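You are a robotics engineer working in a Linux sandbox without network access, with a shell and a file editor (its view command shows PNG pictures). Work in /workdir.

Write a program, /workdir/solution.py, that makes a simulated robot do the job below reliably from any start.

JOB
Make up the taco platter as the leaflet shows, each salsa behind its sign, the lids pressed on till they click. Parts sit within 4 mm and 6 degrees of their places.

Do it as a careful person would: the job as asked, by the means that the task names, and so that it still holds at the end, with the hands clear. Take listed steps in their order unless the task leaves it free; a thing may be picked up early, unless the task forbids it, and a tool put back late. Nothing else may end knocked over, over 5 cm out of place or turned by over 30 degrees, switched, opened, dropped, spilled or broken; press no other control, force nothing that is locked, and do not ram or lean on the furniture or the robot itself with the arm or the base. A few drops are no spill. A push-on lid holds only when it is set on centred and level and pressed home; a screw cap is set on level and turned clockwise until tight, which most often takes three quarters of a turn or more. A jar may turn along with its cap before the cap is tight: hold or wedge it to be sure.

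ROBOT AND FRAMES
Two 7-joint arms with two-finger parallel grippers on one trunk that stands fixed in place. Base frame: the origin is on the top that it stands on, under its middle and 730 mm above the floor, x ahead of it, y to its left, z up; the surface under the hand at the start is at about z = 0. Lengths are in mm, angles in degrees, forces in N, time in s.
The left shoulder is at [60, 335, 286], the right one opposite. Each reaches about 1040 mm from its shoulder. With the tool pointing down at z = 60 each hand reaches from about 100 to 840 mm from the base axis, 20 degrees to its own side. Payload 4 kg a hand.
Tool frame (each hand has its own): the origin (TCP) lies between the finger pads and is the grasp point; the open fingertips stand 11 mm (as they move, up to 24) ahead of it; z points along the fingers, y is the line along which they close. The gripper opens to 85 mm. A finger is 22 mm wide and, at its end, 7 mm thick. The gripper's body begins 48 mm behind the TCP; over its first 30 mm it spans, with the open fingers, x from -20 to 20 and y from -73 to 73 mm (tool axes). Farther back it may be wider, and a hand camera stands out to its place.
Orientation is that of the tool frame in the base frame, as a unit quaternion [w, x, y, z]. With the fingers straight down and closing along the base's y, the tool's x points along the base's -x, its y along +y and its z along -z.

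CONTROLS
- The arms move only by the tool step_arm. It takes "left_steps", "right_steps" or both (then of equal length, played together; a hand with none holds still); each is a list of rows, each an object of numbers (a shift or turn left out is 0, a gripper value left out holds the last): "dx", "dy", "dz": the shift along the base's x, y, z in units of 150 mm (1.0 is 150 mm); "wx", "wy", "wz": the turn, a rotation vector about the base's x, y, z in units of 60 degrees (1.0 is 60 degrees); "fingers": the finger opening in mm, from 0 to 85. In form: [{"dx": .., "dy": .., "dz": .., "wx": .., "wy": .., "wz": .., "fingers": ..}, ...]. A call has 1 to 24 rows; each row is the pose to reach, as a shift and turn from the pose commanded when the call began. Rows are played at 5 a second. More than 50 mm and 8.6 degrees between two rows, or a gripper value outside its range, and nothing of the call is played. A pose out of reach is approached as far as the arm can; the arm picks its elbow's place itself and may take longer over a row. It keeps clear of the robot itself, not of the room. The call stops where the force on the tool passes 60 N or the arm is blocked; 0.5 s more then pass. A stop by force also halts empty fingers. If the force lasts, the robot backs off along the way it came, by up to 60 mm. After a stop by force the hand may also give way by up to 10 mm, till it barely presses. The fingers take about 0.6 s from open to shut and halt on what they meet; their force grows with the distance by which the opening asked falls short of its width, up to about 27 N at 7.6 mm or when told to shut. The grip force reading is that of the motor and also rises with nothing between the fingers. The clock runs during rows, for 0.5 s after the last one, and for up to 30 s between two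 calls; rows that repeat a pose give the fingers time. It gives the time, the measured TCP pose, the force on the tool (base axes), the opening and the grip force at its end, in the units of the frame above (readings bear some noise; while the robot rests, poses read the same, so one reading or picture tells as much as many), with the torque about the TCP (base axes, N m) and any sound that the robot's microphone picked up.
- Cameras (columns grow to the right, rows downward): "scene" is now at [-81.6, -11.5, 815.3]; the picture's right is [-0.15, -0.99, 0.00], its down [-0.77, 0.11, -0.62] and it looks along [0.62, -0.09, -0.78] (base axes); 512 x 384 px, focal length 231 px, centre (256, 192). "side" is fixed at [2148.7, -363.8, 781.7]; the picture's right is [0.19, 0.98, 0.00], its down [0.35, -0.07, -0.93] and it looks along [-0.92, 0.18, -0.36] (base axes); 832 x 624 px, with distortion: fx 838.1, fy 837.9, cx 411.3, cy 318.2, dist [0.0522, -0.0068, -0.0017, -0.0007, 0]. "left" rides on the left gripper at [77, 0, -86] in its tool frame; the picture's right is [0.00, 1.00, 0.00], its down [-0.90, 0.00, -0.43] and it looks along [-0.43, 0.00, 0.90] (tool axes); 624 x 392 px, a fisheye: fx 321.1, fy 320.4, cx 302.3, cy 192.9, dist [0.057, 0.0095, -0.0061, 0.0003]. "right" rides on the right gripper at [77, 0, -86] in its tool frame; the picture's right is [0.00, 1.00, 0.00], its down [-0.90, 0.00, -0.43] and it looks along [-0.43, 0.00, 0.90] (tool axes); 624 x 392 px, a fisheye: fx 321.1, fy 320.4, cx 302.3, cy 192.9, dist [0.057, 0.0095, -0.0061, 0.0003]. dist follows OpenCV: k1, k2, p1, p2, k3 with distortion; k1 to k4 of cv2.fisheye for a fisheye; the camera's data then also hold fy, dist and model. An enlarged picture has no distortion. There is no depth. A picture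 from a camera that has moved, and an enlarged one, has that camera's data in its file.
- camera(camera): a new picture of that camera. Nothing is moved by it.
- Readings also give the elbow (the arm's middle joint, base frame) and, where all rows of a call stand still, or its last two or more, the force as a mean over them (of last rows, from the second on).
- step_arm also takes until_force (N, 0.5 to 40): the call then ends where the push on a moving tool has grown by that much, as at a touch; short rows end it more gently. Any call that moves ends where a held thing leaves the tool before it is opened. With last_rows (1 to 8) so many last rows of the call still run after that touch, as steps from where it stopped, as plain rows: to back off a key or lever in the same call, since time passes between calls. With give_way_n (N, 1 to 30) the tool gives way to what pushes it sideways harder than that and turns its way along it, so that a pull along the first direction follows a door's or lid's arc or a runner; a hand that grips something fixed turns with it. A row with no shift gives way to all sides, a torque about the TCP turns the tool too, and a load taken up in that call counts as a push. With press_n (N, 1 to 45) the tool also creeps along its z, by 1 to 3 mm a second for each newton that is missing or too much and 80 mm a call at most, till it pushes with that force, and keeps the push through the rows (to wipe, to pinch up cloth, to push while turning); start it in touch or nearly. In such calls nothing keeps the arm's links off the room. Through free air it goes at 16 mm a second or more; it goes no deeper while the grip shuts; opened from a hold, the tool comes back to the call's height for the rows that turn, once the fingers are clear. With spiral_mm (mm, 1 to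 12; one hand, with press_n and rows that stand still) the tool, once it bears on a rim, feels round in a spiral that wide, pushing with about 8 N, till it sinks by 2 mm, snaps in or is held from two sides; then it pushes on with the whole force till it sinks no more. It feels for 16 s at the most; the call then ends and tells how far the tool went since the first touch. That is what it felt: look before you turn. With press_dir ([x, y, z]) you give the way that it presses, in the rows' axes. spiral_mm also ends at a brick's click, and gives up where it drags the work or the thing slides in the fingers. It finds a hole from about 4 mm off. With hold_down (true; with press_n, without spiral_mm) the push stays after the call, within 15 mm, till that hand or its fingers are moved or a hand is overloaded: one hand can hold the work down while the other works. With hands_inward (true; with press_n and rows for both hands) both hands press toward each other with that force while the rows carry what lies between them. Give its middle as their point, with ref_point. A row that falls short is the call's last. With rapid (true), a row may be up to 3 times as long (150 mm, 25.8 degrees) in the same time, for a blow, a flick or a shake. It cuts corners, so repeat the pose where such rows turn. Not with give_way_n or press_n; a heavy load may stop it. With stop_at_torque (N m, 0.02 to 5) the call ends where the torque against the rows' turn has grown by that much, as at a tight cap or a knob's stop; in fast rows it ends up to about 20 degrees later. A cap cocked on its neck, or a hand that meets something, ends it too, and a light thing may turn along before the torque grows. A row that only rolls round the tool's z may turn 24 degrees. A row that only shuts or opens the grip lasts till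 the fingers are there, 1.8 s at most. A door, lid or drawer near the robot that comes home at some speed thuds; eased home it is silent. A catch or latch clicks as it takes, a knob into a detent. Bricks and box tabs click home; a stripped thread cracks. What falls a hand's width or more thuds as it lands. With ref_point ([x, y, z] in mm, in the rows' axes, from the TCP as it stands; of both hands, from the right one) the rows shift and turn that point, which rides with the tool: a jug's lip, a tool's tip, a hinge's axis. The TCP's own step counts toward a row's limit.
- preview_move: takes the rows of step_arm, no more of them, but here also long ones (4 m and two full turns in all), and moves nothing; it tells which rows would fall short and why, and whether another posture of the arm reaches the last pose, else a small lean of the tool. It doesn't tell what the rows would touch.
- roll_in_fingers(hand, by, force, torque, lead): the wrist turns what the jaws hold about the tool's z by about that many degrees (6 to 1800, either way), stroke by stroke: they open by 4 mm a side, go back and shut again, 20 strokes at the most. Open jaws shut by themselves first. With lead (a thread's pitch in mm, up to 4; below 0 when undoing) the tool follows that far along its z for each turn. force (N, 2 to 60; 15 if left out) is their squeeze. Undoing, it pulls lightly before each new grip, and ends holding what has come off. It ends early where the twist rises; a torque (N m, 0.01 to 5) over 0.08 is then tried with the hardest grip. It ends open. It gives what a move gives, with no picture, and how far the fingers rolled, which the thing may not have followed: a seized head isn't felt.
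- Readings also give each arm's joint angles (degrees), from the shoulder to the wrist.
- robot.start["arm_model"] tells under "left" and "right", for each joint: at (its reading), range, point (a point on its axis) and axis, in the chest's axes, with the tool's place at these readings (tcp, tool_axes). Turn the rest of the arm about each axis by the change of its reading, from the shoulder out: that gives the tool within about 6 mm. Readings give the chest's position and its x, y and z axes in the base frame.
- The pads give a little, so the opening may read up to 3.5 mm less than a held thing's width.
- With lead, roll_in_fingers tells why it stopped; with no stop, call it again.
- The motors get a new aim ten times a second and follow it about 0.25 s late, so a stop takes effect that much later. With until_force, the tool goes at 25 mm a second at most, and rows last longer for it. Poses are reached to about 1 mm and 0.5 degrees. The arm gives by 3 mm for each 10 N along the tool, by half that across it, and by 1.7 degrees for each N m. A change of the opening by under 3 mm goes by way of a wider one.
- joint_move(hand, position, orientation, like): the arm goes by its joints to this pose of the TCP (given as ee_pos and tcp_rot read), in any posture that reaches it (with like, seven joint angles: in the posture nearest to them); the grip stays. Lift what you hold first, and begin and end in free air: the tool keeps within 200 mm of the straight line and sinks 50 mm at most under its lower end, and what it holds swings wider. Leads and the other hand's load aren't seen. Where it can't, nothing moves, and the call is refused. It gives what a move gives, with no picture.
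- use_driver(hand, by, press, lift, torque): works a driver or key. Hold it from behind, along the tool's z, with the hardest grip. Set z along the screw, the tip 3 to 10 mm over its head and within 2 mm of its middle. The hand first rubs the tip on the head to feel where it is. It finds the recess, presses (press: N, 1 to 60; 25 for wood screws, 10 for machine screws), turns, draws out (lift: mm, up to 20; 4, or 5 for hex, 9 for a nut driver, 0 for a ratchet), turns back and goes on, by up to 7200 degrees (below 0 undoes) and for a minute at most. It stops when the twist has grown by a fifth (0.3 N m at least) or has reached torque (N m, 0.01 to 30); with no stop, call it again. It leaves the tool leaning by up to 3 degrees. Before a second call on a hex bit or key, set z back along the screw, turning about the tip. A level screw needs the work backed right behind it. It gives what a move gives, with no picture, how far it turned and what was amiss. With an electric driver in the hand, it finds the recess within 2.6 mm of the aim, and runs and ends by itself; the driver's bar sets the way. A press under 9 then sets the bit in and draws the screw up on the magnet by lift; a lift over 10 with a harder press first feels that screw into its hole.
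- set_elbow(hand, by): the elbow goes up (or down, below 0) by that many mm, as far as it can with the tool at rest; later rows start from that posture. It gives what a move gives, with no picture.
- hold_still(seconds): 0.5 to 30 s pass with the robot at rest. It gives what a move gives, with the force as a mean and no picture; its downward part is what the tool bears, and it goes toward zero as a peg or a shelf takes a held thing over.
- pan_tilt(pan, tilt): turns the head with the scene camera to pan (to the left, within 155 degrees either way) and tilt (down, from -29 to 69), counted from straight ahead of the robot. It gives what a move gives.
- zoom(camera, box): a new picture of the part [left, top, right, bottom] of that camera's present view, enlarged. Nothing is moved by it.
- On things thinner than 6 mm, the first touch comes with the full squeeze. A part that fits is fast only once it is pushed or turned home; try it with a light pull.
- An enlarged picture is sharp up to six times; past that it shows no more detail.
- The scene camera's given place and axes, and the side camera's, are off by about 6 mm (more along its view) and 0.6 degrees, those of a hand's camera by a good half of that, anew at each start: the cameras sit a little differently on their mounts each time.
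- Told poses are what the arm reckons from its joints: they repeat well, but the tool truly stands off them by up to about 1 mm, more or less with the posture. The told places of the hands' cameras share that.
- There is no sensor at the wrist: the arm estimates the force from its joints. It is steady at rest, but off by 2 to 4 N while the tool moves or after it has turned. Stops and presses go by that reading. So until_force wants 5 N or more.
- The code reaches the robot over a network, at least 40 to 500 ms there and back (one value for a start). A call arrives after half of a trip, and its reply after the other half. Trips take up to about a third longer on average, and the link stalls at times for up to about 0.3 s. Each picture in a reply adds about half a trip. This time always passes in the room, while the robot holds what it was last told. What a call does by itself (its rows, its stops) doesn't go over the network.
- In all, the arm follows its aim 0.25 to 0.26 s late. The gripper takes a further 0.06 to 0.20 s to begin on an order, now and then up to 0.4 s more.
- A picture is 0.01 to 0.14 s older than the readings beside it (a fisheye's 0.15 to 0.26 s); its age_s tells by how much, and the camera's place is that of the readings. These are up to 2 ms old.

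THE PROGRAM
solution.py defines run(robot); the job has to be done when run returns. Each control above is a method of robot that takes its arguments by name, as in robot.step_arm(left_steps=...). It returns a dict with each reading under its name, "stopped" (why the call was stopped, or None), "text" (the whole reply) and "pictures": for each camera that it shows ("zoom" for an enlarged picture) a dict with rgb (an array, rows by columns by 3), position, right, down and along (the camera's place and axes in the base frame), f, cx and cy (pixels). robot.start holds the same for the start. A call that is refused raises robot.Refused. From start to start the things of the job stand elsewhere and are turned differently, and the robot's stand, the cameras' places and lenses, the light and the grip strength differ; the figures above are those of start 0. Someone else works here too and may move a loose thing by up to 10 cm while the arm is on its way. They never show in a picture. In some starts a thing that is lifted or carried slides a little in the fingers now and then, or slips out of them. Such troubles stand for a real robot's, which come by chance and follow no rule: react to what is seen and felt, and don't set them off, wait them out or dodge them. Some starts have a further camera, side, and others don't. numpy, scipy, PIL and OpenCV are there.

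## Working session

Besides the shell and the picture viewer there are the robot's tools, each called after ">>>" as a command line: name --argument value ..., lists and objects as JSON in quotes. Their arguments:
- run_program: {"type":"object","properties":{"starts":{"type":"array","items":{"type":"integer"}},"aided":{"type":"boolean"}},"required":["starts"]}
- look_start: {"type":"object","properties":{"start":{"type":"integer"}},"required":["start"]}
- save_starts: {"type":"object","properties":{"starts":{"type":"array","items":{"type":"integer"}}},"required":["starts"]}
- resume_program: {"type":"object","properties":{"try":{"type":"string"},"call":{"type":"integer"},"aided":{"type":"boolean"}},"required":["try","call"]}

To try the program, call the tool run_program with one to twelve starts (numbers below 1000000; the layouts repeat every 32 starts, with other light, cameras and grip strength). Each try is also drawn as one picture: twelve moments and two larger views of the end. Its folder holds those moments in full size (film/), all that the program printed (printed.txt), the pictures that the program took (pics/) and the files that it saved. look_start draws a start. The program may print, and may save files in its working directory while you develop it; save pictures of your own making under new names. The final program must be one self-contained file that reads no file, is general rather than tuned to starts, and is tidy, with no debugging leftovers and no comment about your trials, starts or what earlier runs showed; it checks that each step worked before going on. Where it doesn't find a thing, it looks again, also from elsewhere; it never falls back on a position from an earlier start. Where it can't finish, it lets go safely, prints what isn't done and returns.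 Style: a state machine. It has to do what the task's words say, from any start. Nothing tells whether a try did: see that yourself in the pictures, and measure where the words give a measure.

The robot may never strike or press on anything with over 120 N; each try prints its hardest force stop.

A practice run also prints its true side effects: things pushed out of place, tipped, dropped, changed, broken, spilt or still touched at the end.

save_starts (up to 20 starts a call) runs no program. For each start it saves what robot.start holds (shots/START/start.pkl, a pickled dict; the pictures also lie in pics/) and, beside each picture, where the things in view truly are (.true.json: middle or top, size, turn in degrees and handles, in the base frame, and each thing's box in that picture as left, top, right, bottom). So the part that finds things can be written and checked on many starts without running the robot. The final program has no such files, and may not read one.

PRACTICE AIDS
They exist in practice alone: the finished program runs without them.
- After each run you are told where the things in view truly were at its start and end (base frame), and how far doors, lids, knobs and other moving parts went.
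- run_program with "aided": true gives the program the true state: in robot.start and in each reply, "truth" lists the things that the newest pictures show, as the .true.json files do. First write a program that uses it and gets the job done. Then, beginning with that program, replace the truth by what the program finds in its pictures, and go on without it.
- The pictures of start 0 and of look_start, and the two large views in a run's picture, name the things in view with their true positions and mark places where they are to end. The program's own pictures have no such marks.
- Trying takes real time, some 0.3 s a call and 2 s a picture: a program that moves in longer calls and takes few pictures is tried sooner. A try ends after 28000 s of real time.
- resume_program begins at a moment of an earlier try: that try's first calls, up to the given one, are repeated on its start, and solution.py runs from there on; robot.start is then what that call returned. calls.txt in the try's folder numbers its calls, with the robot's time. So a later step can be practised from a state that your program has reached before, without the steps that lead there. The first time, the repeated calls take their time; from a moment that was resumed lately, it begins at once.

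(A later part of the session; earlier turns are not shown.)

```bash
cd /workdir && ls && wc -l src/* && cat src/a_geom.py src/b_vision.py
```

```text
build.py
devlib.py
g1.py
g2.py
g3.py
g4.py
g5.py
g6.py
geofit.py
montage.py
par_board.pkl
pics
probe_lib.py
runs
shots
solution.py
src
start0
t_survey.py
view
   72 src/a_geom.py
  355 src/b_vision.py
  257 src/c_parts.py
  200 src/d_arm.py
  242 src/e_world.py
  107 src/f_survey.py
 1233 total
import copy
import itertools

import cv2
import numpy as np
from scipy.optimize import linear_sum_assignment
from scipy.spatial import ConvexHull
from scipy.spatial.transform import Rotation

X, Y, Z = np.eye(3)


# ---------------------------------------------------------------- rigid frames

def frame(position=(0, 0, 0), rotation=None):
    matrix = np.eye(4)
    matrix[:3, 3] = position
    if rotation is not None:
        matrix[:3, :3] = rotation
    return matrix


def turn(axis, degrees):
    return Rotation.from_rotvec(np.asarray(axis, float) * degrees, degrees=True).as_matrix()


def turn_between(a, b):
    """The smallest rotation that takes direction a to direction b."""
    return Rotation.align_vectors([b], [a])[0].as_matrix()


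def nudge(six):
    """A frame from a shift in mm and a rotation vector in degrees."""
    return frame(six[:3], turn(six[3:6], 1.0))


def rotation_vector(rotation):
    return Rotation.from_matrix(rotation).as_rotvec(degrees=True)


def inverse(matrix):
    rotation = matrix[:3, :3].T
    return frame(-rotation @ matrix[:3, 3], rotation)


def carry(matrix, points):
    return np.asarray(points, float) @ matrix[:3, :3].T + matrix[:3, 3]


def shifted(matrix, shift):
    return frame(matrix[:3, 3] + shift, matrix[:3, :3])


def unit(vector):
    vector = np.asarray(vector, float)
    return vector / (np.linalg.norm(vector, axis=-1, keepdims=True) + 1e-12)


def azimuth(vector):
    return float(np.degrees(np.arctan2(vector[1], vector[0])))


def angle_between(a, b):
    return float(np.degrees(np.arccos(np.clip(unit(a) @ unit(b), -1, 1))))


def wrapped(degrees, period=360.0):
    return (degrees + period / 2) % period - period / 2


def heading(degrees):
    return turn(Z, degrees) @ X


# ---------------------------------------------------------------- pictures and edge models

class Shot:
    """One picture with its camera. `mount` corrects the camera's told place."""

    def __init__(self, picture, mount=None, gains=1.0):
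        self.rgb = np.asarray(picture["rgb"], np.float32) * np.float32(gains)
        axes = np.column_stack([picture["right"], picture["down"], picture["along"]])
        self.told = frame(picture["position"], Rotation.from_matrix(axes).as_matrix())
        self.mount = np.eye(4) if mount is None else mount
        self.focal = np.array([picture["f"], picture.get("fy", picture["f"])], float)
        self.centre = np.array([picture["cx"], picture["cy"]], float) - 0.5
        self.fisheye = np.array(picture["dist"], float) if picture.get("model") == "fisheye" else None
        self.size = np.array(self.rgb.shape[1::-1])
        self.blinds = []
        self._blurred = {}

    @property
    def camera(self):
        return self.told @ self.mount

    def pixels(self, local):
        """Pixels of points given in the camera's own frame."""
        if self.fisheye is None:
            flat = local[..., :2] / np.maximum(local[..., 2:], 1.0)
        else:
            radius = np.hypot(local[..., 0], local[..., 1]) + 1e-9
            theta = np.arctan2(radius, local[..., 2])
            theta = theta * np.polyval(np.r_[self.fisheye[::-1], 1.0], np.minimum(theta, 1.3) ** 2)
            flat = local[..., :2] * (theta / radius)[..., None]
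        return flat * self.focal + self.centre

    def project(self, points):
        return self.pixels(carry(inverse(self.camera), points))

    def rays(self, pixels):
        flat = (np.asarray(pixels, float) - self.centre) / self.focal
        if self.fisheye is not None:
            bent = np.linalg.norm(flat, axis=-1, keepdims=True) + 1e-9
            theta = bent
            for _ in range(6):
                theta = bent / np.polyval(np.r_[self.fisheye[::-1], 1.0], theta ** 2)
            flat = flat * np.tan(theta) / bent
        local = np.concatenate([flat, np.ones_like(flat[..., :1])], -1)
        return unit(local) @ self.camera[:3, :3].T

    def on_level(self, pixels, height):
        rays, eye = self.rays(pixels), self.camera[:3, 3]
        return eye + rays * ((height - eye[2]) / np.minimum(rays[..., 2:], -1e-3))

    def holds(self, pixels, margin=3):
        return np.all((pixels >= margin) & (pixels <= self.size - 1 - margin), axis=-1)

    def sample(self, pixels, blur=0.0):
        blur = 0.0 if blur < 0.5 else 2.0 ** (round(2 * np.log2(blur)) / 2)
        if blur not in self._blurred:
            self._blurred[blur] = cv2.GaussianBlur(self.rgb, (0, 0), blur) if blur else self.rgb
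        grid = np.asarray(pixels, np.float32).reshape(len(pixels), -1, 2)
        colours = cv2.remap(self._blurred[blur], grid, None, cv2.INTER_LINEAR, borderMode=cv2.BORDER_REPLICATE)
        return colours.reshape(pixels.shape[:-1] + (3,))


def hidden_by(planes, eye, points, slack=0.3):
    """Which points lie behind a convex solid, given as outward planes, as seen from the eye."""
    at_eye = planes[:, :3] @ eye + planes[:, 3] + slack
    slope = (points - eye) @ planes[:, :3].T
    crossing = -at_eye / np.where(np.abs(slope) < 1e-9, 1e-9, slope)
    enter = np.where(slope < 0, crossing, 0.0).max(axis=1)
    leave = np.where(slope >= 0, crossing, 1.0).min(axis=1)
    return enter < leave


def hull_planes(points):
    return np.unique(ConvexHull(points).equations.round(5), axis=0)


class Outline:
    """Points on the edges of a rigid thing, each with the two faces that meet there.

    A `tint` is a colour weighting that is greater on the `inward` side of the edge; without one any
    contrast counts. A `smooth` edge shows only where it is part of the silhouette.
    """
    FIELDS = ("point", "along", "face_a", "face_b", "inward", "tint", "smooth")

    def __init__(self):
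        for name in self.FIELDS:
            setattr(self, name, np.zeros((0, 3)))
        self.solids = []
        self.patches = []

    def add(self, point, along, face_a=Z, face_b=None, inward=0.0, tint=0.0, smooth=0.0):
        face_b = face_a if face_b is None else face_b
        for name, value in zip(self.FIELDS, (point, unit(along), face_a, face_b, inward, tint, smooth)):
            setattr(self, name, np.vstack([getattr(self, name), np.broadcast_to(value, np.shape(point))]))

    def line(self, start, end, count, *faces, **looks):
        start, end = np.array(start, float), np.array(end, float)
        steps = (np.arange(count)[:, None] + 0.75) / (count + 0.5)
        self.add(start + steps * (end - start), end - start, *faces, **looks)

    def circle(self, centre, radius, count, face=Z, wall=None, hollow=False, **looks):
        """A level circle; `wall` is the (radial, upward) normal of the second face at it."""
        out = spokes(count)
        wall = None if wall is None else wall[0] * out + wall[1] * Z
        self.add(centre + radius * out, np.cross(Z, out), face, wall, inward=out if hollow else -out, **looks)

    def lathe(self, profile, centre=(0, 0, 0), sides=48, **looks):
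        """The silhouette of a body of revolution; the profile runs upward as (radius, height)."""
        out, half = spokes(sides), 180.0 / sides
        for (r0, z0), (r1, z1) in zip(profile, profile[1:]):
            normal = unit((z1 - z0) * out - (r1 - r0) * Z)
            self.add(centre + (r0 + r1) / 2 * out + (z0 + z1) / 2 * Z, (r1 - r0) * out + (z1 - z0) * Z,
                     normal @ turn(Z, half), normal @ turn(Z, -half), inward=-normal, smooth=1.0, **looks)

    def solid(self, corners):
        self.solids.append(hull_planes(np.array(corners, float)))

    def patch(self, points, face, colour):
        """Points of a face that should show in the named colour."""
        self.patches.append((np.array(points, float), np.array(face, float), colour))

    def showing(self, eye):
        """Indices of the edge points that face an eye given in the thing's own frame."""
        sight = unit(eye - self.point)
        a, b = np.sum(sight * self.face_a, 1), np.sum(sight * self.face_b, 1)
        shown = np.where(self.smooth[:, 0] > 0, a * b < 0, np.maximum(a, b) > 0.08)
        shown &= np.abs(np.sum(sight * self.along, 1)) < 0.96
        index = np.flatnonzero(shown)
        for planes in self.solids:
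            index = index[~hidden_by(planes, eye, self.point[index])]
        return index


def spokes(count):
    angles = (np.arange(count) + 0.5) * 2 * np.pi / count
    return np.column_stack([np.cos(angles), np.sin(angles), np.zeros(count)])


def find_edges(shot, outline, pose, reach):
    """Looks across each visible edge point, `reach` mm either way, for the edge in the picture.

    Returns the points' indices, the pixels found, the normals scaled from pixels to mm, and the
    contrast at each.
    """
    camera = shot.camera
    index = outline.showing(carry(inverse(pose), camera[:3, 3]))
    world = carry(pose, outline.point[index])
    keep = unblocked(shot, world)
    index, world = index[keep], world[keep]
    if len(index) == 0:
        return index, np.zeros((0, 2)), np.zeros((0, 2)), np.zeros(0)
    rotation = pose[:3, :3].T
    pixels = shot.project(world)
    tangent = unit(shot.project(world + 0.1 * outline.along[index] @ rotation) - pixels)
    normal = tangent @ np.array([[0, 1.0], [-1.0, 0]])
    inward = shot.project(world + 0.1 * outline.inward[index] @ rotation) - pixels
    normal *= np.where(np.sum(inward * normal, 1) < 0, -1.0, 1.0)[:, None]
    across = unit(np.cross(world - camera[:3, 3], outline.along[index] @ rotation))
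    scale = np.abs(np.sum((shot.project(world + 0.1 * across) - pixels) * normal, 1)) * 10 + 1e-3
    step = max(0.7, reach * np.median(scale) / 12)
    offsets = np.arange(-15, 16) * step
    grid = (pixels[:, None, None] + offsets[:, None, None] * normal[:, None, None]
            + np.arange(-2, 3)[:, None] * max(step, 1.3) * tangent[:, None, None])
    profile = shot.sample(grid, max(0.6 * step, 0.7)).mean(axis=2)
    lag = 2 if step < 1.0 else 1
    slope = (profile[:, 2 + lag:29 + lag] - profile[:, 2 - lag:29 - lag]) * (3.0 / (2 * lag * min(step, 1.5)))
    tint = outline.tint[index]
    contrast = np.where(np.any(tint != 0, axis=1)[:, None], np.einsum("nlc,nc->nl", slope, tint),
                        np.linalg.norm(slope, axis=2) / np.sqrt(3))
    middle = contrast[:, 1:-1]
    peak = (middle >= contrast[:, :-2]) & (middle > contrast[:, 2:]) & (middle > 0)
    distance = offsets[3:-3] / np.maximum(reach * scale, 2.5)[:, None]
    merit = np.sqrt(np.maximum(middle, 0)) * peak * np.exp(-distance ** 2)
    best = np.argmax(merit, axis=1) + 1
    rows = np.arange(len(index))
    before, at, after = (contrast[rows, best + k] for k in (-1, 0, 1))
    fraction = np.clip(0.5 * (after - before) / np.maximum(2 * at - before - after, 1e-6), -0.5, 0.5)
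    found = pixels + normal * (offsets[best + 2] + fraction * step)[:, None]
    return index, found, normal / scale[:, None], np.where(merit.max(axis=1) > 0, at, 0.0)


def unblocked(shot, points):
    """Which points of the room are inside the picture and not behind anything known."""
    free = shot.holds(shot.project(points), 5)
    for planes in shot.blinds:
        free &= ~hidden_by(planes, shot.camera[:3, 3], points)
    return free


def fit(outline, shots, start, spread, reaches, axes=np.eye(3), mount_spread=None):
    """Refines a pose until the outline lies on the pictures' edges.

    `spread` is how far it may stray from `start`: three shifts and three turns along `axes`. With a
    `mount_spread` the camera mount that the shots share is refined as well.
    """
    sigma = np.array(list(spread) + list(mount_spread or ()), float)
    first_mount = shots[0].mount.copy()

    def pose_of(values):
        return frame(start[:3, 3] + axes @ values[:3], turn(axes @ values[3:6], 1.0) @ start[:3, :3])

    def mount_of(values):
        return first_mount @ nudge(values[6:])

    def gaps(values, matches):
        pose, mount = pose_of(values), mount_of(values) if mount_spread else None
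        parts = []
        for shot, (index, found, normal, _) in zip(shots, matches):
            camera = shot.camera if mount is None else shot.told @ mount
            parts.append(np.sum((shot.pixels(carry(inverse(camera) @ pose, outline.point[index])) - found) * normal, 1))
        return np.concatenate(parts)

    values = np.zeros(len(sigma))
    for reach in reaches:
        matches = [find_edges(shot, outline, pose_of(values), reach) for shot in shots]
        contrast = np.concatenate([match[3] for match in matches])
        if len(contrast) < 8:
            break
        gap = gaps(values, matches)
        slopes = np.column_stack([(gaps(values + 0.02 * unit_step, matches) - gap) / 0.02
                                  for unit_step in np.eye(len(sigma))])
        cut = max(0.3, 0.4 * reach)
        change = np.zeros(len(sigma))
        for round_ in range(7):
            wide = cut * (2.0 if round_ < 2 else 1.0)
            weight = contrast ** 2 / (contrast ** 2 + 64) / (1 + ((gap + slopes @ change) / wide) ** 2) ** 2
            weight /= (2 * cut) ** 2
            change = -np.linalg.solve(slopes.T @ (slopes * weight[:, None]) + np.diag(sigma ** -2),
                                      slopes.T @ (weight * gap) + values / sigma ** 2)
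        values = values + change
        if mount_spread:
            shots[0].mount[:] = mount_of(values)
    return pose_of(values)


def edge_support(outline, shots, pose):
    """The share of the visible edge points that lie on an edge in the pictures, and their number."""
    hits = []
    for shot in shots:
        index, found, normal, contrast = find_edges(shot, outline, pose, 1.5)
        gap = np.abs(np.sum((shot.project(carry(pose, outline.point[index])) - found) * normal, 1))
        tolerance = np.maximum(0.6, 1.1 * np.linalg.norm(normal, axis=1))
        hits.append(np.exp(-(gap / tolerance) ** 4) * contrast ** 2 / (contrast ** 2 + 36))
    hits = np.concatenate(hits)
    return (float(hits.mean()) if len(hits) else 0.0), len(hits)


# Each colour as ranges of hue (degrees), saturation and value, with the mat's grey at 0.5.
COLOURS = {
    "red": ((-25, 15), (0.3, 1), (0.1, 3)),
    "orange": ((17, 45), (0.55, 1), (0.2, 3)),
    "green": ((77, 125), (0.35, 1), (0.1, 3)),
    "white": ((-180, 180), (0, 0.22), (0.58, 3)),
    "pale": ((-180, 180), (0, 0.3), (0.25, 3)),
    "black": ((-180, 180), (0, 0.3), (0, 0.42)),
    "wood": ((10, 32), (0.2, 0.8), (0.2, 0.85)),
    "lime": ((56, 77), (0.25, 0.75), (0.35, 3)),
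    "shell": ((28, 60), (0.14, 0.6), (0.25, 3)),
    "filling": ((-20, 125), (0.25, 1), (0, 3)),
}


def has_colour(rgb, name):
    hsv = cv2.cvtColor(np.float32(rgb).reshape(1, -1, 3) / 255, cv2.COLOR_RGB2HSV)[0]
    hsv[:, 0] = wrapped(hsv[:, 0])
    low, high = np.array(COLOURS[name]).T
    return np.all((hsv >= low) & (hsv <= high), axis=1).reshape(np.shape(rgb)[:-1])


def colour_support(outline, shots, pose):
    """The share of the visible patch points that have their colour; 1 where none is in sight."""
    hits = []
    for shot in shots:
        eye = carry(inverse(pose), shot.camera[:3, 3])
        for points, face, colour in outline.patches:
            world = carry(pose, points[unit(eye - points) @ face > 0.15])
            world = world[unblocked(shot, world)] if len(world) else world
            if len(world):
                hits.extend(has_colour(shot.sample(shot.project(world), 1.0), colour))
    return float(np.mean(hits)) if hits else 1.0


class Plan:
    """A picture redrawn from straight above on a level, for searching it with an outline."""
    CELL = 3
    BINS = 16

    def __init__(self, shot, low, high, level):
        self.low, self.level, self.eye = np.array(low, float), level, shot.camera[:3, 3]
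        self.cells = np.maximum(np.ceil((np.array(high) - low) / self.CELL).astype(int), 2)
        x, y = np.meshgrid(*(self.low[k] + np.arange(self.cells[k] * self.CELL) - 1 for k in (0, 1)), indexing="ij")
        pixels = shot.project(np.stack([x, y, np.full_like(x, level)], -1))
        fineness = shot.focal[0] / (self.eye[2] - level)
        self.rgb = cv2.GaussianBlur(shot.sample(pixels, 0.4 * fineness), (0, 0), 0.8)
        self.seen = shot.holds(pixels)
        self._strength, self._lifted = {}, {}

    def strength(self, tint):
        """For each direction of an edge's normal, how clearly each cell holds such an edge."""
        if tint not in self._strength:
            grey = self.rgb @ np.float32(tint if any(tint) else (1 / 3, 1 / 3, 1 / 3))
            gx, gy = (cv2.Sobel(grey, cv2.CV_32F, k, 1 - k) / 8 for k in (0, 1))
            size = np.hypot(gx, gy) + 1e-6
            weight = self.seen * size / (size + 3.0)
            maps = []
            for direction in spokes(self.BINS) @ turn(Z, 180 / self.BINS):
                match = (gx * np.float32(direction[0]) + gy * np.float32(direction[1])) / size
                match = np.maximum(match, 0) if any(tint) else np.abs(match)
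                spread = cv2.dilate(cv2.pow(match, 8) * weight, np.ones((4, 4), np.uint8))
                maps.append(cv2.resize(spread, tuple(self.cells[::-1]), interpolation=cv2.INTER_AREA))
            maps = np.array(maps)
            self._strength[tint] = maps - 0.6 * np.roll(maps, self.BINS // 4, axis=0)
        return self._strength[tint]

    def lifted(self, tint, direction, rise, pad):
        """One map of `strength` for edges that stand `rise` mm above the level."""
        key = (tint, direction, rise, pad)
        if key not in self._lifted:
            scale = (self.eye[2] - self.level) / (self.eye[2] - self.level - rise)
            nadir = ((self.eye[:2] - self.low) / self.CELL)[::-1]
            warp = np.column_stack([scale * np.eye(2), nadir * (1 - scale) - pad * scale])
            self._lifted[key] = cv2.warpAffine(self.strength(tint)[direction], warp, tuple(self.cells[::-1] + 2 * pad),
                                               flags=cv2.INTER_LINEAR | cv2.WARP_INVERSE_MAP)
        return self._lifted[key]

    def search(self, outline, attitudes, count, apart):
        """The likeliest places of an outline in any of the attitudes (frames that rest on z = 0)."""
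        pad = int(np.linalg.norm(outline.point, axis=1).max() / self.CELL) + 12
        best = np.full(self.cells, -1.0, np.float32)
        choice = np.zeros(self.cells, int)
        for number, attitude in enumerate(attitudes):
            index = outline.showing(carry(inverse(attitude), 2000 * Z))
            index = index[np.linspace(0, len(index) - 1, min(len(index), 110)).astype(int)]
            points = carry(attitude, outline.point[index])
            normals = np.cross(Z, outline.along[index] @ attitude[:3, :3].T)
            normals[np.sum(normals * (outline.inward[index] @ attitude[:3, :3].T), 1) < 0] *= -1
            bins = np.round(np.arctan2(normals[:, 1], normals[:, 0]) * self.BINS / (2 * np.pi)).astype(int) % self.BINS
            total = np.zeros(self.cells, np.float32)
            for point, direction, tint in zip(points, bins, outline.tint[index]):
                i, j = np.round(point[:2] / self.CELL).astype(int) + pad
                lifted = self.lifted(tuple(tint), direction, 8 * round(point[2] / 8), pad)
                total += lifted[i:i + self.cells[0], j:j + self.cells[1]]
            total /= len(index)
            choice[total > best] = number
            best = np.maximum(best, total)
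        places = []
        for _ in range(count):
            cell = np.array(np.unravel_index(np.argmax(best), best.shape))
            if best[tuple(cell)] < 0.08:
                break
            places.append(shifted(attitudes[choice[tuple(cell)]], np.r_[self.low + cell * self.CELL, self.level]))
            cv2.circle(best, (int(cell[1]), int(cell[0])), int(apart / self.CELL), -1.0, -1)
        return places
```

```bash
cd /workdir && cat src/c_parts.py src/d_arm.py
```

```text
# ---------------------------------------------------------------- the parts of the kit

MAT_TOP, BOARD_TOP = 12.0, 28.0
SALSAS = ("red", "green", "orange", "white")
STATIONS = (-111.0, -37.0, 37.0, 111.0)
RACK_AT, RAIL_AT = (-48.0, -42.0), (52.0, 0.0)
RACK_PINS, RAIL_PINS, PIN_HEIGHT = 113.0, 150.0, 16.0
VALLEYS = (-66.5, 0.0, 66.5)
RINGS = ((-80.0, 128.0), (-18.0, 128.0))
SLOT_X, SLOT_HEIGHT = 99.0, 11.0
LID_SEAT = 32.0

BRIGHT, DARK = np.full(3, 1 / 3), np.full(3, -1 / 3)
TINTS = {"red": (1, -0.6, -0.4), "green": (0, 1, -1), "orange": (0.8, 0, -0.8), "white": BRIGHT}


def box_corners(x, y, z):
    return np.array([[a, b, c] for a in x for b in y for c in z], float)


def drum_corners(profile, centre=(0, 0, 0)):
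    return np.vstack([spokes(16) * radius * 1.01 + height * Z + centre for radius, height in profile])


def disc_points(radius, height):
    return np.vstack([spokes(12) * radius, spokes(6) * radius / 2]) + height * Z


def board_outline():
    """The origin is the middle of the board's top; x runs toward the sign slots."""
    shape = Outline()
    steel, wood = (-0.5, 0, 1), (1, 0, -1)
    for x, y in RINGS:
        shape.circle((x, y, 7), 25.0, 36, tint=steel)
        shape.circle((x, y, 7), 20.2, 36, hollow=True, tint=steel)
    for (x, y), half in ((RACK_AT, RACK_PINS), (RAIL_AT, RAIL_PINS)):
        for side in (-1, 1):
            shape.circle((x, y + side * half, PIN_HEIGHT), 2.46, 20, tint=Z)
    for side in (-1, 1):
        shape.line((side * 109.6, -165, -2.2), (side * 109.6, 165, -2.2), 30, 0.2 * Z - side * X, inward=-side * X, tint=wood)
        shape.line((-105, side * 169.6, -2.2), (105, side * 169.6, -2.2), 24, 0.2 * Z - side * Y, inward=-side * Y, tint=wood)
        for y in STATIONS:
            x = SLOT_X + side * 2.27
            shape.line((x, y - 25, SLOT_HEIGHT), (x, y + 25, SLOT_HEIGHT), 12, inward=side * X, tint=X)
            x = SLOT_X + side * 6.13
            shape.line((x, y - 25, SLOT_HEIGHT), (x, y + 25, SLOT_HEIGHT), 8, side * X, inward=-side * X, tint=X)
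            end = y + side * 26.3
            shape.line((SLOT_X - 1.8, end, SLOT_HEIGHT), (SLOT_X + 1.8, end, SLOT_HEIGHT), 4, inward=side * Y, tint=X)
    for y in STATIONS:
        shape.solid(box_corners((SLOT_X - 6, SLOT_X + 6), (y - 30, y + 30), (0, SLOT_HEIGHT - 0.5)))
    return shape


def leaflet_outline():
    """The origin is the middle of the card's lower edge; x is the way that it faces, z runs up it."""
    shape = Outline()
    for side in (-1, 1):
        shape.line((0, side * 210, 5), (0, side * 210, 290), 24, X, inward=-side * Y, tint=BRIGHT)
    shape.line((0, -205, 0), (0, 205, 0), 36, X, inward=Z, tint=BRIGHT)
    (y0, y1), (z0, z1) = PLAN_VIEW
    for y, side in ((y0, 1), (y1, -1)):
        shape.line((0, y, z0), (0, y, z1), 12, X, inward=side * Y, tint=DARK)
    for z, side in ((z0, 1), (z1, -1)):
        shape.line((0, y0, z), (0, y1, z), 16, X, inward=side * Z, tint=DARK)
    return shape


# The leaflet's drawing "from above": its extent in y and z, and the middles of its four cups.
PLAN_VIEW = ((47.0, 153.5), (11.5, 80.0))
DRAWN_CUPS = [(0.0, 100.2 + 0.313 * y, 29.5) for y in STATIONS]
LEAFLET_LEAN = 30.0


class Kind:
    """What all things of one kind share. The origin is the middle of the underside.

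    They are gripped along their y, `width` across, about `grip_at`, with no finger below `floor`.
    """
    name, colour, round = "", None, False
    width, grip_at, floor, squeeze = 0.0, (0, 0, 0), 0.0, 10.0
    most_lean, least_support = 30.0, 0.45

    def __init__(self):
        self.outline = Outline()
        self.hulls = self.build(self.outline)
        self.planes = [hull_planes(hull) for hull in self.hulls]
        self.corners = np.vstack(self.hulls)
        self.middle = (self.corners.min(0) + self.corners.max(0)) / 2
        self.radius = float(np.linalg.norm(self.corners - self.middle, axis=1).max())
        self.height = float(self.corners[:, 2].max())

    def build(self, shape):
        """Fills in the outline and returns the corners of the convex pieces."""
        raise NotImplementedError

    def tilts(self):
        """The ways in which it may rest, apart from turns about the vertical."""
        return [np.eye(3)]

    def attitudes(self):
        step = min(20.0, np.degrees(6.0 / self.radius))
        found = []
        for tilt in self.tilts():
            upright = abs(tilt[2, 2]) > 0.999
            for yaw in [0.0] if upright and self.round else np.arange(0, 180 if upright else 360, step):
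                rotation = turn(Z, yaw) @ tilt
                middle = rotation @ self.middle
                found.append(frame((-middle[0], -middle[1], -(self.corners @ rotation[2]).min()), rotation))
        return found


class Rack(Kind):
    name, width, grip_at, floor = "rack", 31.0, (0, 33.2, 14), 8.0
    most_lean, least_support = 18.0, 0.35

    def build(self, shape):
        hulls = [box_corners((-40, 40), (-123, 123), (0, 3))]
        for side in (-1, 1):
            shape.line((side * 39.8, -123, 2.8), (side * 39.8, 123, 2.8), 40, Z, side * X)
            shape.line((-40, side * 123, 2.8), (40, side * 123, 2.8), 14, Z, side * Y)
            shape.circle((0, side * RACK_PINS, 2.8), 5.0, 20, hollow=True, tint=BRIGHT)
            for tops, feet in (((21.7, 44.6), (14.5, 52.0)), ((88.4, 102.1), (80.8, 102.6))):
                section = [(side * y, z) for ys, z in ((tops, 30.6), (feet, 2.8)) for y in ys]
                hulls.append(np.array([(x, y, z) for x in (-39.2, 39.2) for y, z in section]))
                shape.solid(hulls[-1])
                for top, foot, way in zip(tops, feet, (-side, side)):
                    flank = unit((0, way * 28, abs(top - foot)))
                    shape.line((-39, side * top, 30.6), (39, side * top, 30.6), 10, Z, flank)
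                    shape.line((-39, side * foot, 2.8), (39, side * foot, 2.8), 10, flank)
                    for end in (-1, 1):
                        shape.line((end * 39.2, side * top, 30.6), (end * 39.2, side * foot, 2.8), 3, end * X, flank)
                for end in (-1, 1):
                    shape.line((end * 39.2, side * tops[0], 30.6), (end * 39.2, side * tops[1], 30.6), 4, Z, end * X)
                shape.patch([(x, side * np.mean(tops), 31) for x in (-25, 0, 25)], Z, "pale")
        return hulls

    def tilts(self):
        return [np.eye(3), turn(Y, 9)]


class Rail(Kind):
    name, width, grip_at, floor = "rail", 30.0, (0, 0, 2), 2.0
    most_lean = 22.0

    def build(self, shape):
        for side in (-1, 1):
            shape.line((side * 29.9, -162, 14.2), (side * 29.9, 162, 14.2), 44, Z, inward=-side * X, tint=DARK)
            shape.line((-30, side * 162, 14.2), (30, side * 162, 14.2), 12, Z, inward=-side * Y, tint=DARK)
            shape.line((side * 29.9, -162, 0), (side * 29.9, 162, 0), 44, side * X, inward=Z, tint=DARK)
            shape.circle((0, side * RAIL_PINS, 14.2), 4.65, 16, hollow=True, tint=BRIGHT)
            shape.patch([(x, side * y, 14) for x in (-20, 20) for y in (0, 74, 140)], Z, "black")
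        for y in STATIONS:
            shape.circle((0, y, 14.2), 24.6, 32)
        return [box_corners((-30, 30), (-162, 162), (0, 14))]


class Taco(Kind):
    name, width, grip_at, floor, squeeze = "taco", 43.5, (0, 0, 35), 32.5, 6.0
    most_lean, least_support = 20.0, 0.4

    def build(self, shape):
        angles = np.radians(np.linspace(10, 170, 36))
        x, z = 59.8 * np.cos(angles), 4.2 + 46.7 * np.sin(angles) ** 1.21
        half, rim = 11.4 + 0.21 * z, unit(np.column_stack([x / 60, 0 * x, z / 45 + 0.3]))
        hull = [box_corners((-61.5, 61.5), (-11.4, 11.4), (0,))]
        for side in (-1, 1):
            wall = unit((0, side, -0.21))
            outer, inner = (np.column_stack([x, side * (half - inset), z]) for inset in (0, 2.1))
            shape.add(outer, np.gradient(outer, axis=0), rim, wall, inward=-side * Y - 0.5 * rim, tint=(0.5, 0.5, 0))
            shape.add(inner, np.gradient(inner, axis=0), rim, inward=side * Y, tint=(0.5, 0.5, 0))
            shape.line((side * 61.8, -9, 2.3), (side * 61.8, 9, 2.3), 5, inward=-side * X)
            shape.line((-58, side * 11.6, 1), (58, side * 11.6, 1), 20, unit((0, side, -0.5)), inward=Z, tint=(1, 0, -1))
            shape.patch(outer[6:-6:3] - side * Y, Z, "shell")
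            shape.patch([(a, side * (11.4 + 0.21 * c), c) for a in (-30, -15, 0, 15, 30) for c in (15, 24, 33)], wall, "shell")
            hull.append(outer[::5])
        shape.patch([(a, b, 38) for a in (-30, -15, 0, 15, 30) for b in (-5, 5)], Z, "filling")
        return [np.vstack(hull + [[(0, -22, 51), (0, 22, 51)]])]

    def tilts(self):
        return [np.eye(3), turn(X, 78)]


class Lime(Kind):
    name, round, width, grip_at, floor = "lime", True, 46.0, (0, 0, 11), 9.0
    most_lean = 30.0

    def build(self, shape):
        shape.circle((0, 0, 24.2), 21.5, 40, tint=(0.5, 0, 0.5))
        shape.circle((0, 0, 24.2), 18.7, 40, hollow=True, tint=Z)
        shape.circle((0, 0, 24.0), 23.1, 40, Z, tint=(0, 1, -1))
        shape.patch(disc_points(14, 24), Z, "lime")
        return [drum_corners([(6, 0), (17, 7), (22, 16), (23, 24)])]

    def tilts(self):
        return [np.eye(3), turn(X, 22), turn(X, 42)]


class Cup(Kind):
    name, round, width, grip_at, floor = "cup", True, 54.0, (0, 0, 24), 18.0
    most_lean, least_support = 40.0, 0.4

    def __init__(self, colour):
        self.colour = colour
        super().__init__()

    def build(self, shape):
        tint = TINTS[self.colour]
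        shape.circle((0, 0, 32.7), 25.7, 64, tint=tint)
        shape.circle((0, 0, 42), 26.5, 20, Z, (1, 0))
        shape.circle((0, 0, 0), 21.8, 28, 0 * Z, (1, -0.1))
        shape.lathe([(21.8, 0), (22.8, 8), (23.8, 16), (24.8, 24), (25.8, 32)])
        shape.patch(disc_points(19, 32.7), Z, self.colour)
        return [drum_corners([(22, 0), (27, 42)])]

    def tilts(self):
        return [np.eye(3), turn(X, 20), turn(X, 83)]


class Lid(Kind):
    name, round, width, grip_at, floor = "lid", True, 58.0, (0, 0, 1.2), 1.2
    most_lean, least_support = 36.0, 0.55

    def build(self, shape):
        shape.circle((0, 0, 11.8), 24.9, 48, hollow=True, tint=BRIGHT)
        shape.circle((0, 0, 11.4), 29.0, 48, tint=BRIGHT)
        shape.patch(spokes(20) * 26.7 + 11.8 * Z, Z, "white")
        return [drum_corners([(29, 0), (29, 12)])]


class Sign(Kind):
    name, width, grip_at, floor = "sign", 50.0, (0, 0, 27), 16.0
    most_lean = 42.0

    def __init__(self, colour):
        self.colour = colour
        super().__init__()

    def build(self, shape):
        tint = TINTS[self.colour]
        for side in (-1, 1):
            x, face = side * 1.5, side * X
            shape.line((x, -25, 44), (x, 25, 44), 20, Z, face)
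            shape.line((x, -25, 0), (x, 25, 0), 20, face, inward=Z, tint=tint)
            for end in (-1, 1):
                shape.line((x, end * 25, 0), (x, end * 25, 44), 16, face, end * Y)
            shape.line((-1.5, side * 25, 44), (1.5, side * 25, 44), 3, inward=-side * Y, tint=tint)
            shape.patch([(x, y, 39) for y in (-18, -6, 6, 18)], face, "pale" if self.colour == "white" else self.colour)
        shape.patch([(0, y, 44) for y in (-15, -5, 5, 15)], Z, self.colour)
        return [box_corners((-1.5, 1.5), (-25, 25), (0, 44))]


BOARD, LEAFLET = board_outline(), leaflet_outline()
RACK, RAIL, TACO, LIME, LID = Rack(), Rail(), Taco(), Lime(), Lid()
CUPS = {colour: Cup(colour) for colour in SALSAS}
SIGNS = {colour: Sign(colour) for colour in SALSAS}


# ---------------------------------------------------------------- arms and hand cameras

UPPER_ARM, FOREARM, WRIST_TO_TCP = 420.8, 314.4, 309.5
DOWN = np.diag([1.0, -1.0, -1.0])


class Setback(Exception):
    """A step did not go as planned; the robot is safe and may try again."""


def tip_depth(opening):
    """How far the fingertips stand ahead of the TCP at an opening."""
    return 11.0 + np.sqrt(57.5 ** 2 - (opening / 2 - 5.5) ** 2) - 44.0


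def aimed(yaw, lean=0.0):
    """The tool pointing down with its camera toward `yaw`, its fingers leaning that way by `lean`."""
    return turn(Z, yaw) @ turn(Y, -lean) @ DOWN


def lean_and_yaw(rotation):
    lean = turn_between(-Z, rotation[:, 2])
    return rotation_vector(lean), azimuth(lean.T @ rotation[:, 0])


def finger_hulls(opening, margin=0.0):
    """The corners of both fingers in the tool frame, as two convex pieces each."""
    tip, hulls = tip_depth(opening), []
    pad = [(0, tip, 11), (7.5, tip, 11), (8.5, tip - 17, 11), (14, tip - 20, 12), (15, tip - 38, 14), (0, tip - 38, 11)]
    link = [(2, tip - 38, 20), (16, tip - 36, 20), (31, tip - 47, 14), (31, tip - 58, 14), (0, tip - 52, 20)]
    for side in (-1, 1):
        for section in (pad, link):
            corners = np.array([(end * half, side * (opening / 2 + y), z) for y, z, half in section for end in (-1, 1)])
            hulls.append(corners + margin * np.sign(corners - corners.mean(0)))
    return hulls


def gripper_balls(opening):
    """Balls (x, y, z, radius) in the tool frame that stand for the fingers, hand, camera and wrist."""
    tip = tip_depth(opening)
    section = [(1, 1, 1), (6.5, 1, 1), (4, 9, 4), (5, 16, 4), (9, 24, 5), (9, 33, 6), (22, 50, 8)]
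    balls = [(x * (11 - radius + 4 * (back > 30)), side * (opening / 2 + y), tip - back, radius)
             for y, back, radius in section for x in (-1, 0, 1) for side in (-1, 1)]
    balls += [(0, y, z, 20) for y in (-53, -20, 20, 53) for z in (-68, -90)]
    balls += [(0, 0, z, 46) for z in (-112, -150, -190, -230, -270, -310)]
    balls += [(x, y, -104, 20) for x in (50, 82) for y in (-28, 0, 28)]
    return np.array(balls, float)


class Rig:
    """The robot with its latest readings."""

    def __init__(self, robot):
        self.robot = robot
        self.readings = dict(robot.start)
        self.hands = {side: Hand(self, side) for side in ("left", "right")}

    def call(self, control, **arguments):
        reply = getattr(self.robot, control)(**arguments)
        self.readings.update(reply)
        return reply


class Hand:
    """One arm with its gripper and its camera."""

    def __init__(self, rig, side):
        self.rig, self.side = rig, side
        self.outward = 1.0 if side == "left" else -1.0
        start = rig.robot.start
        self.shoulder = np.array(start["chest position"]) + start["arm_model"][side]["point"][1]
        self.lens = Shot(start["pictures"][side])
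        self.camera_in_tool = inverse(self.tool) @ self.lens.told
        self.mount = np.eye(4)
        self.gains = np.ones(3)

    def reading(self, name):
        return self.rig.readings[f"{self.side}_{name}"]

    @property
    def tool(self):
        w, x, y, z = self.reading("tcp_rot")
        return frame(self.reading("ee_pos"), Rotation.from_quat([x, y, z, w]).as_matrix())

    @property
    def opening(self):
        return float(self.reading("width"))

    @property
    def force(self):
        return np.array(self.reading("wrist_force"), float)

    # -- posture

    def joints_at(self, tool):
        """The elbow and the wrist for a tool pose, with the elbow as high as it goes."""
        wrist = tool[:3, 3] - WRIST_TO_TCP * tool[:3, 2]
        line = wrist - self.shoulder
        span = np.clip(np.linalg.norm(line), 120.0, UPPER_ARM + FOREARM - 0.1)
        along = (UPPER_ARM ** 2 - FOREARM ** 2 + span ** 2) / (2 * span)
        up = unit(Z - unit(line) * unit(line)[2])
        return self.shoulder + unit(line) * along + up * np.sqrt(max(UPPER_ARM ** 2 - along ** 2, 0)), wrist

    def bearing(self, tool):
        return azimuth(tool[:3, 3] - WRIST_TO_TCP * tool[:3, 2] - self.shoulder)

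    def twist(self, tool):
        """The tool's yaw from the way that the arm points; the last joint ends near 180 either way."""
        return wrapped(lean_and_yaw(tool[:3, :3])[1] - self.bearing(tool))

    def strain(self, tool):
        """Zero for an easy posture, above 1 for one that the arm cannot be trusted to take."""
        elbow, wrist = self.joints_at(tool)
        span = np.linalg.norm(wrist - self.shoulder)
        bend = angle_between(wrist - elbow, tool[:3, 2])
        return max(0.0, (span - 672) / 42, (300 - span) / 48, (bend - 98) / 14, (abs(self.twist(tool)) - 125) / 43)

    def arm_balls(self, tool):
        elbow, wrist = self.joints_at(tool)
        links = [np.linspace(self.shoulder, elbow, 5)[2:], np.linspace(elbow, wrist, 7)[1:]]
        return np.column_stack([np.vstack(links), np.full(9, 58.0)])

    def lift_elbow(self):
        if self.joints_at(self.tool)[0][2] - self.reading("elbow")[2] > 22:
            self.rig.call("set_elbow", hand=self.side, by=150)

    # -- moving

    def between(self, start, goal, pace=40.0, swing=7.5, twist=None):
        """Poses from after `start` to `goal`; the yaw goes the way round that the last joint allows."""
        (lean_a, yaw_a), (lean_b, yaw_b) = lean_and_yaw(start[:3, :3]), lean_and_yaw(goal[:3, :3])
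        twist = self.twist(start) if twist is None else twist
        yaw = self.twist(goal) - twist + wrapped(self.bearing(goal) - self.bearing(start))
        if abs(wrapped(yaw_b - yaw_a)) < 6:
            yaw = wrapped(yaw_b - yaw_a)
        shift = goal[:3, 3] - start[:3, 3]
        count = int(max(np.linalg.norm(shift) / pace, (abs(yaw) + np.linalg.norm(lean_b - lean_a)) / swing)) + 1
        return [frame(start[:3, 3] + t * shift, turn(lean_a + t * (lean_b - lean_a), 1.0) @ aimed(yaw_a + t * yaw))
                for t in np.arange(1, count + 1) / count]

    def through(self, waypoints, pace=40.0):
        """Poses from where the tool is, through the waypoints."""
        poses = [self.tool]
        joint = -self.outward * self.reading("joint angles")[6]
        twist = joint + wrapped(self.twist(self.tool) - joint)
        for goal in waypoints:
            start = poses[-1]
            poses += [start] * (len(poses) > 1) + self.between(start, goal, pace, twist=twist)
            same_yaw = abs(wrapped(self.twist(goal) - twist)) < 6
            twist = twist + wrapped(self.twist(goal) - twist) if same_yaw else self.twist(goal)
        return poses[1:]

    def play(self, poses, fingers=None, rest=1, **options):
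        """Plays poses as rows; returns the last reply, which tells of any stop."""
        poses = list(poses) + [poses[-1]] * rest
        origin = self.tool
        while True:
            batch, poses = poses[:22], poses[22:]
            rows = []
            for pose in batch:
                step = np.r_[(pose[:3, 3] - origin[:3, 3]) / 150, rotation_vector(pose[:3, :3] @ origin[:3, :3].T) / 60]
                rows.append(dict(zip(("dx", "dy", "dz", "wx", "wy", "wz"), map(float, step))))
                if fingers is not None:
                    rows[-1]["fingers"] = float(np.clip(fingers, 0, 85))
            reply = self.rig.call("step_arm", **{f"{self.side}_steps": rows}, **options)
            if reply["stopped"] or not poses:
                return reply
            origin = batch[-1]

    def move(self, *waypoints, fingers=None, pace=40.0, rest=1):
        reply = self.play(self.through(waypoints, pace), fingers, rest)
        if reply["stopped"]:
            raise Setback(f"the {self.side} arm was stopped: {reply['stopped']}")

    def set_fingers(self, opening):
        return self.play([self.tool], opening, rest=0)

    # -- seeing

    def viewpoint(self, target, distance, yaw, lean=0.0, above=9.0):
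        """The tool pose from which the camera sees a point `above` degrees over the picture's middle."""
        rotation = aimed(yaw, lean)
        sight = self.camera_in_tool[:3, :3] @ turn(X, above) @ Z
        return frame(target - rotation @ (self.camera_in_tool[:3, 3] + distance * sight), rotation)

    def look(self, points=None):
        """A picture: enlarged to hold the points, or the camera's whole view."""
        if points is None:
            picture = self.rig.call("camera", camera=self.side)["pictures"][self.side]
        else:
            pixels = self.lens.pixels(carry(inverse(self.tool @ self.camera_in_tool @ self.mount), points))
            low = np.clip(pixels.min(0) - 3, 0, self.lens.size - 40)
            high = np.clip(pixels.max(0) + 3, low + 40, self.lens.size)
            picture = self.rig.call("zoom", camera=self.side, box=[int(v) for v in np.r_[low, high]])["pictures"]["zoom"]
        shot = Shot(picture, self.mount, self.gains)
        shot.tool = self.tool
        shot.blinds = [hull_planes(carry(self.tool, hull)) for hull in finger_hulls(self.opening, 2.0)]
        return shot
```

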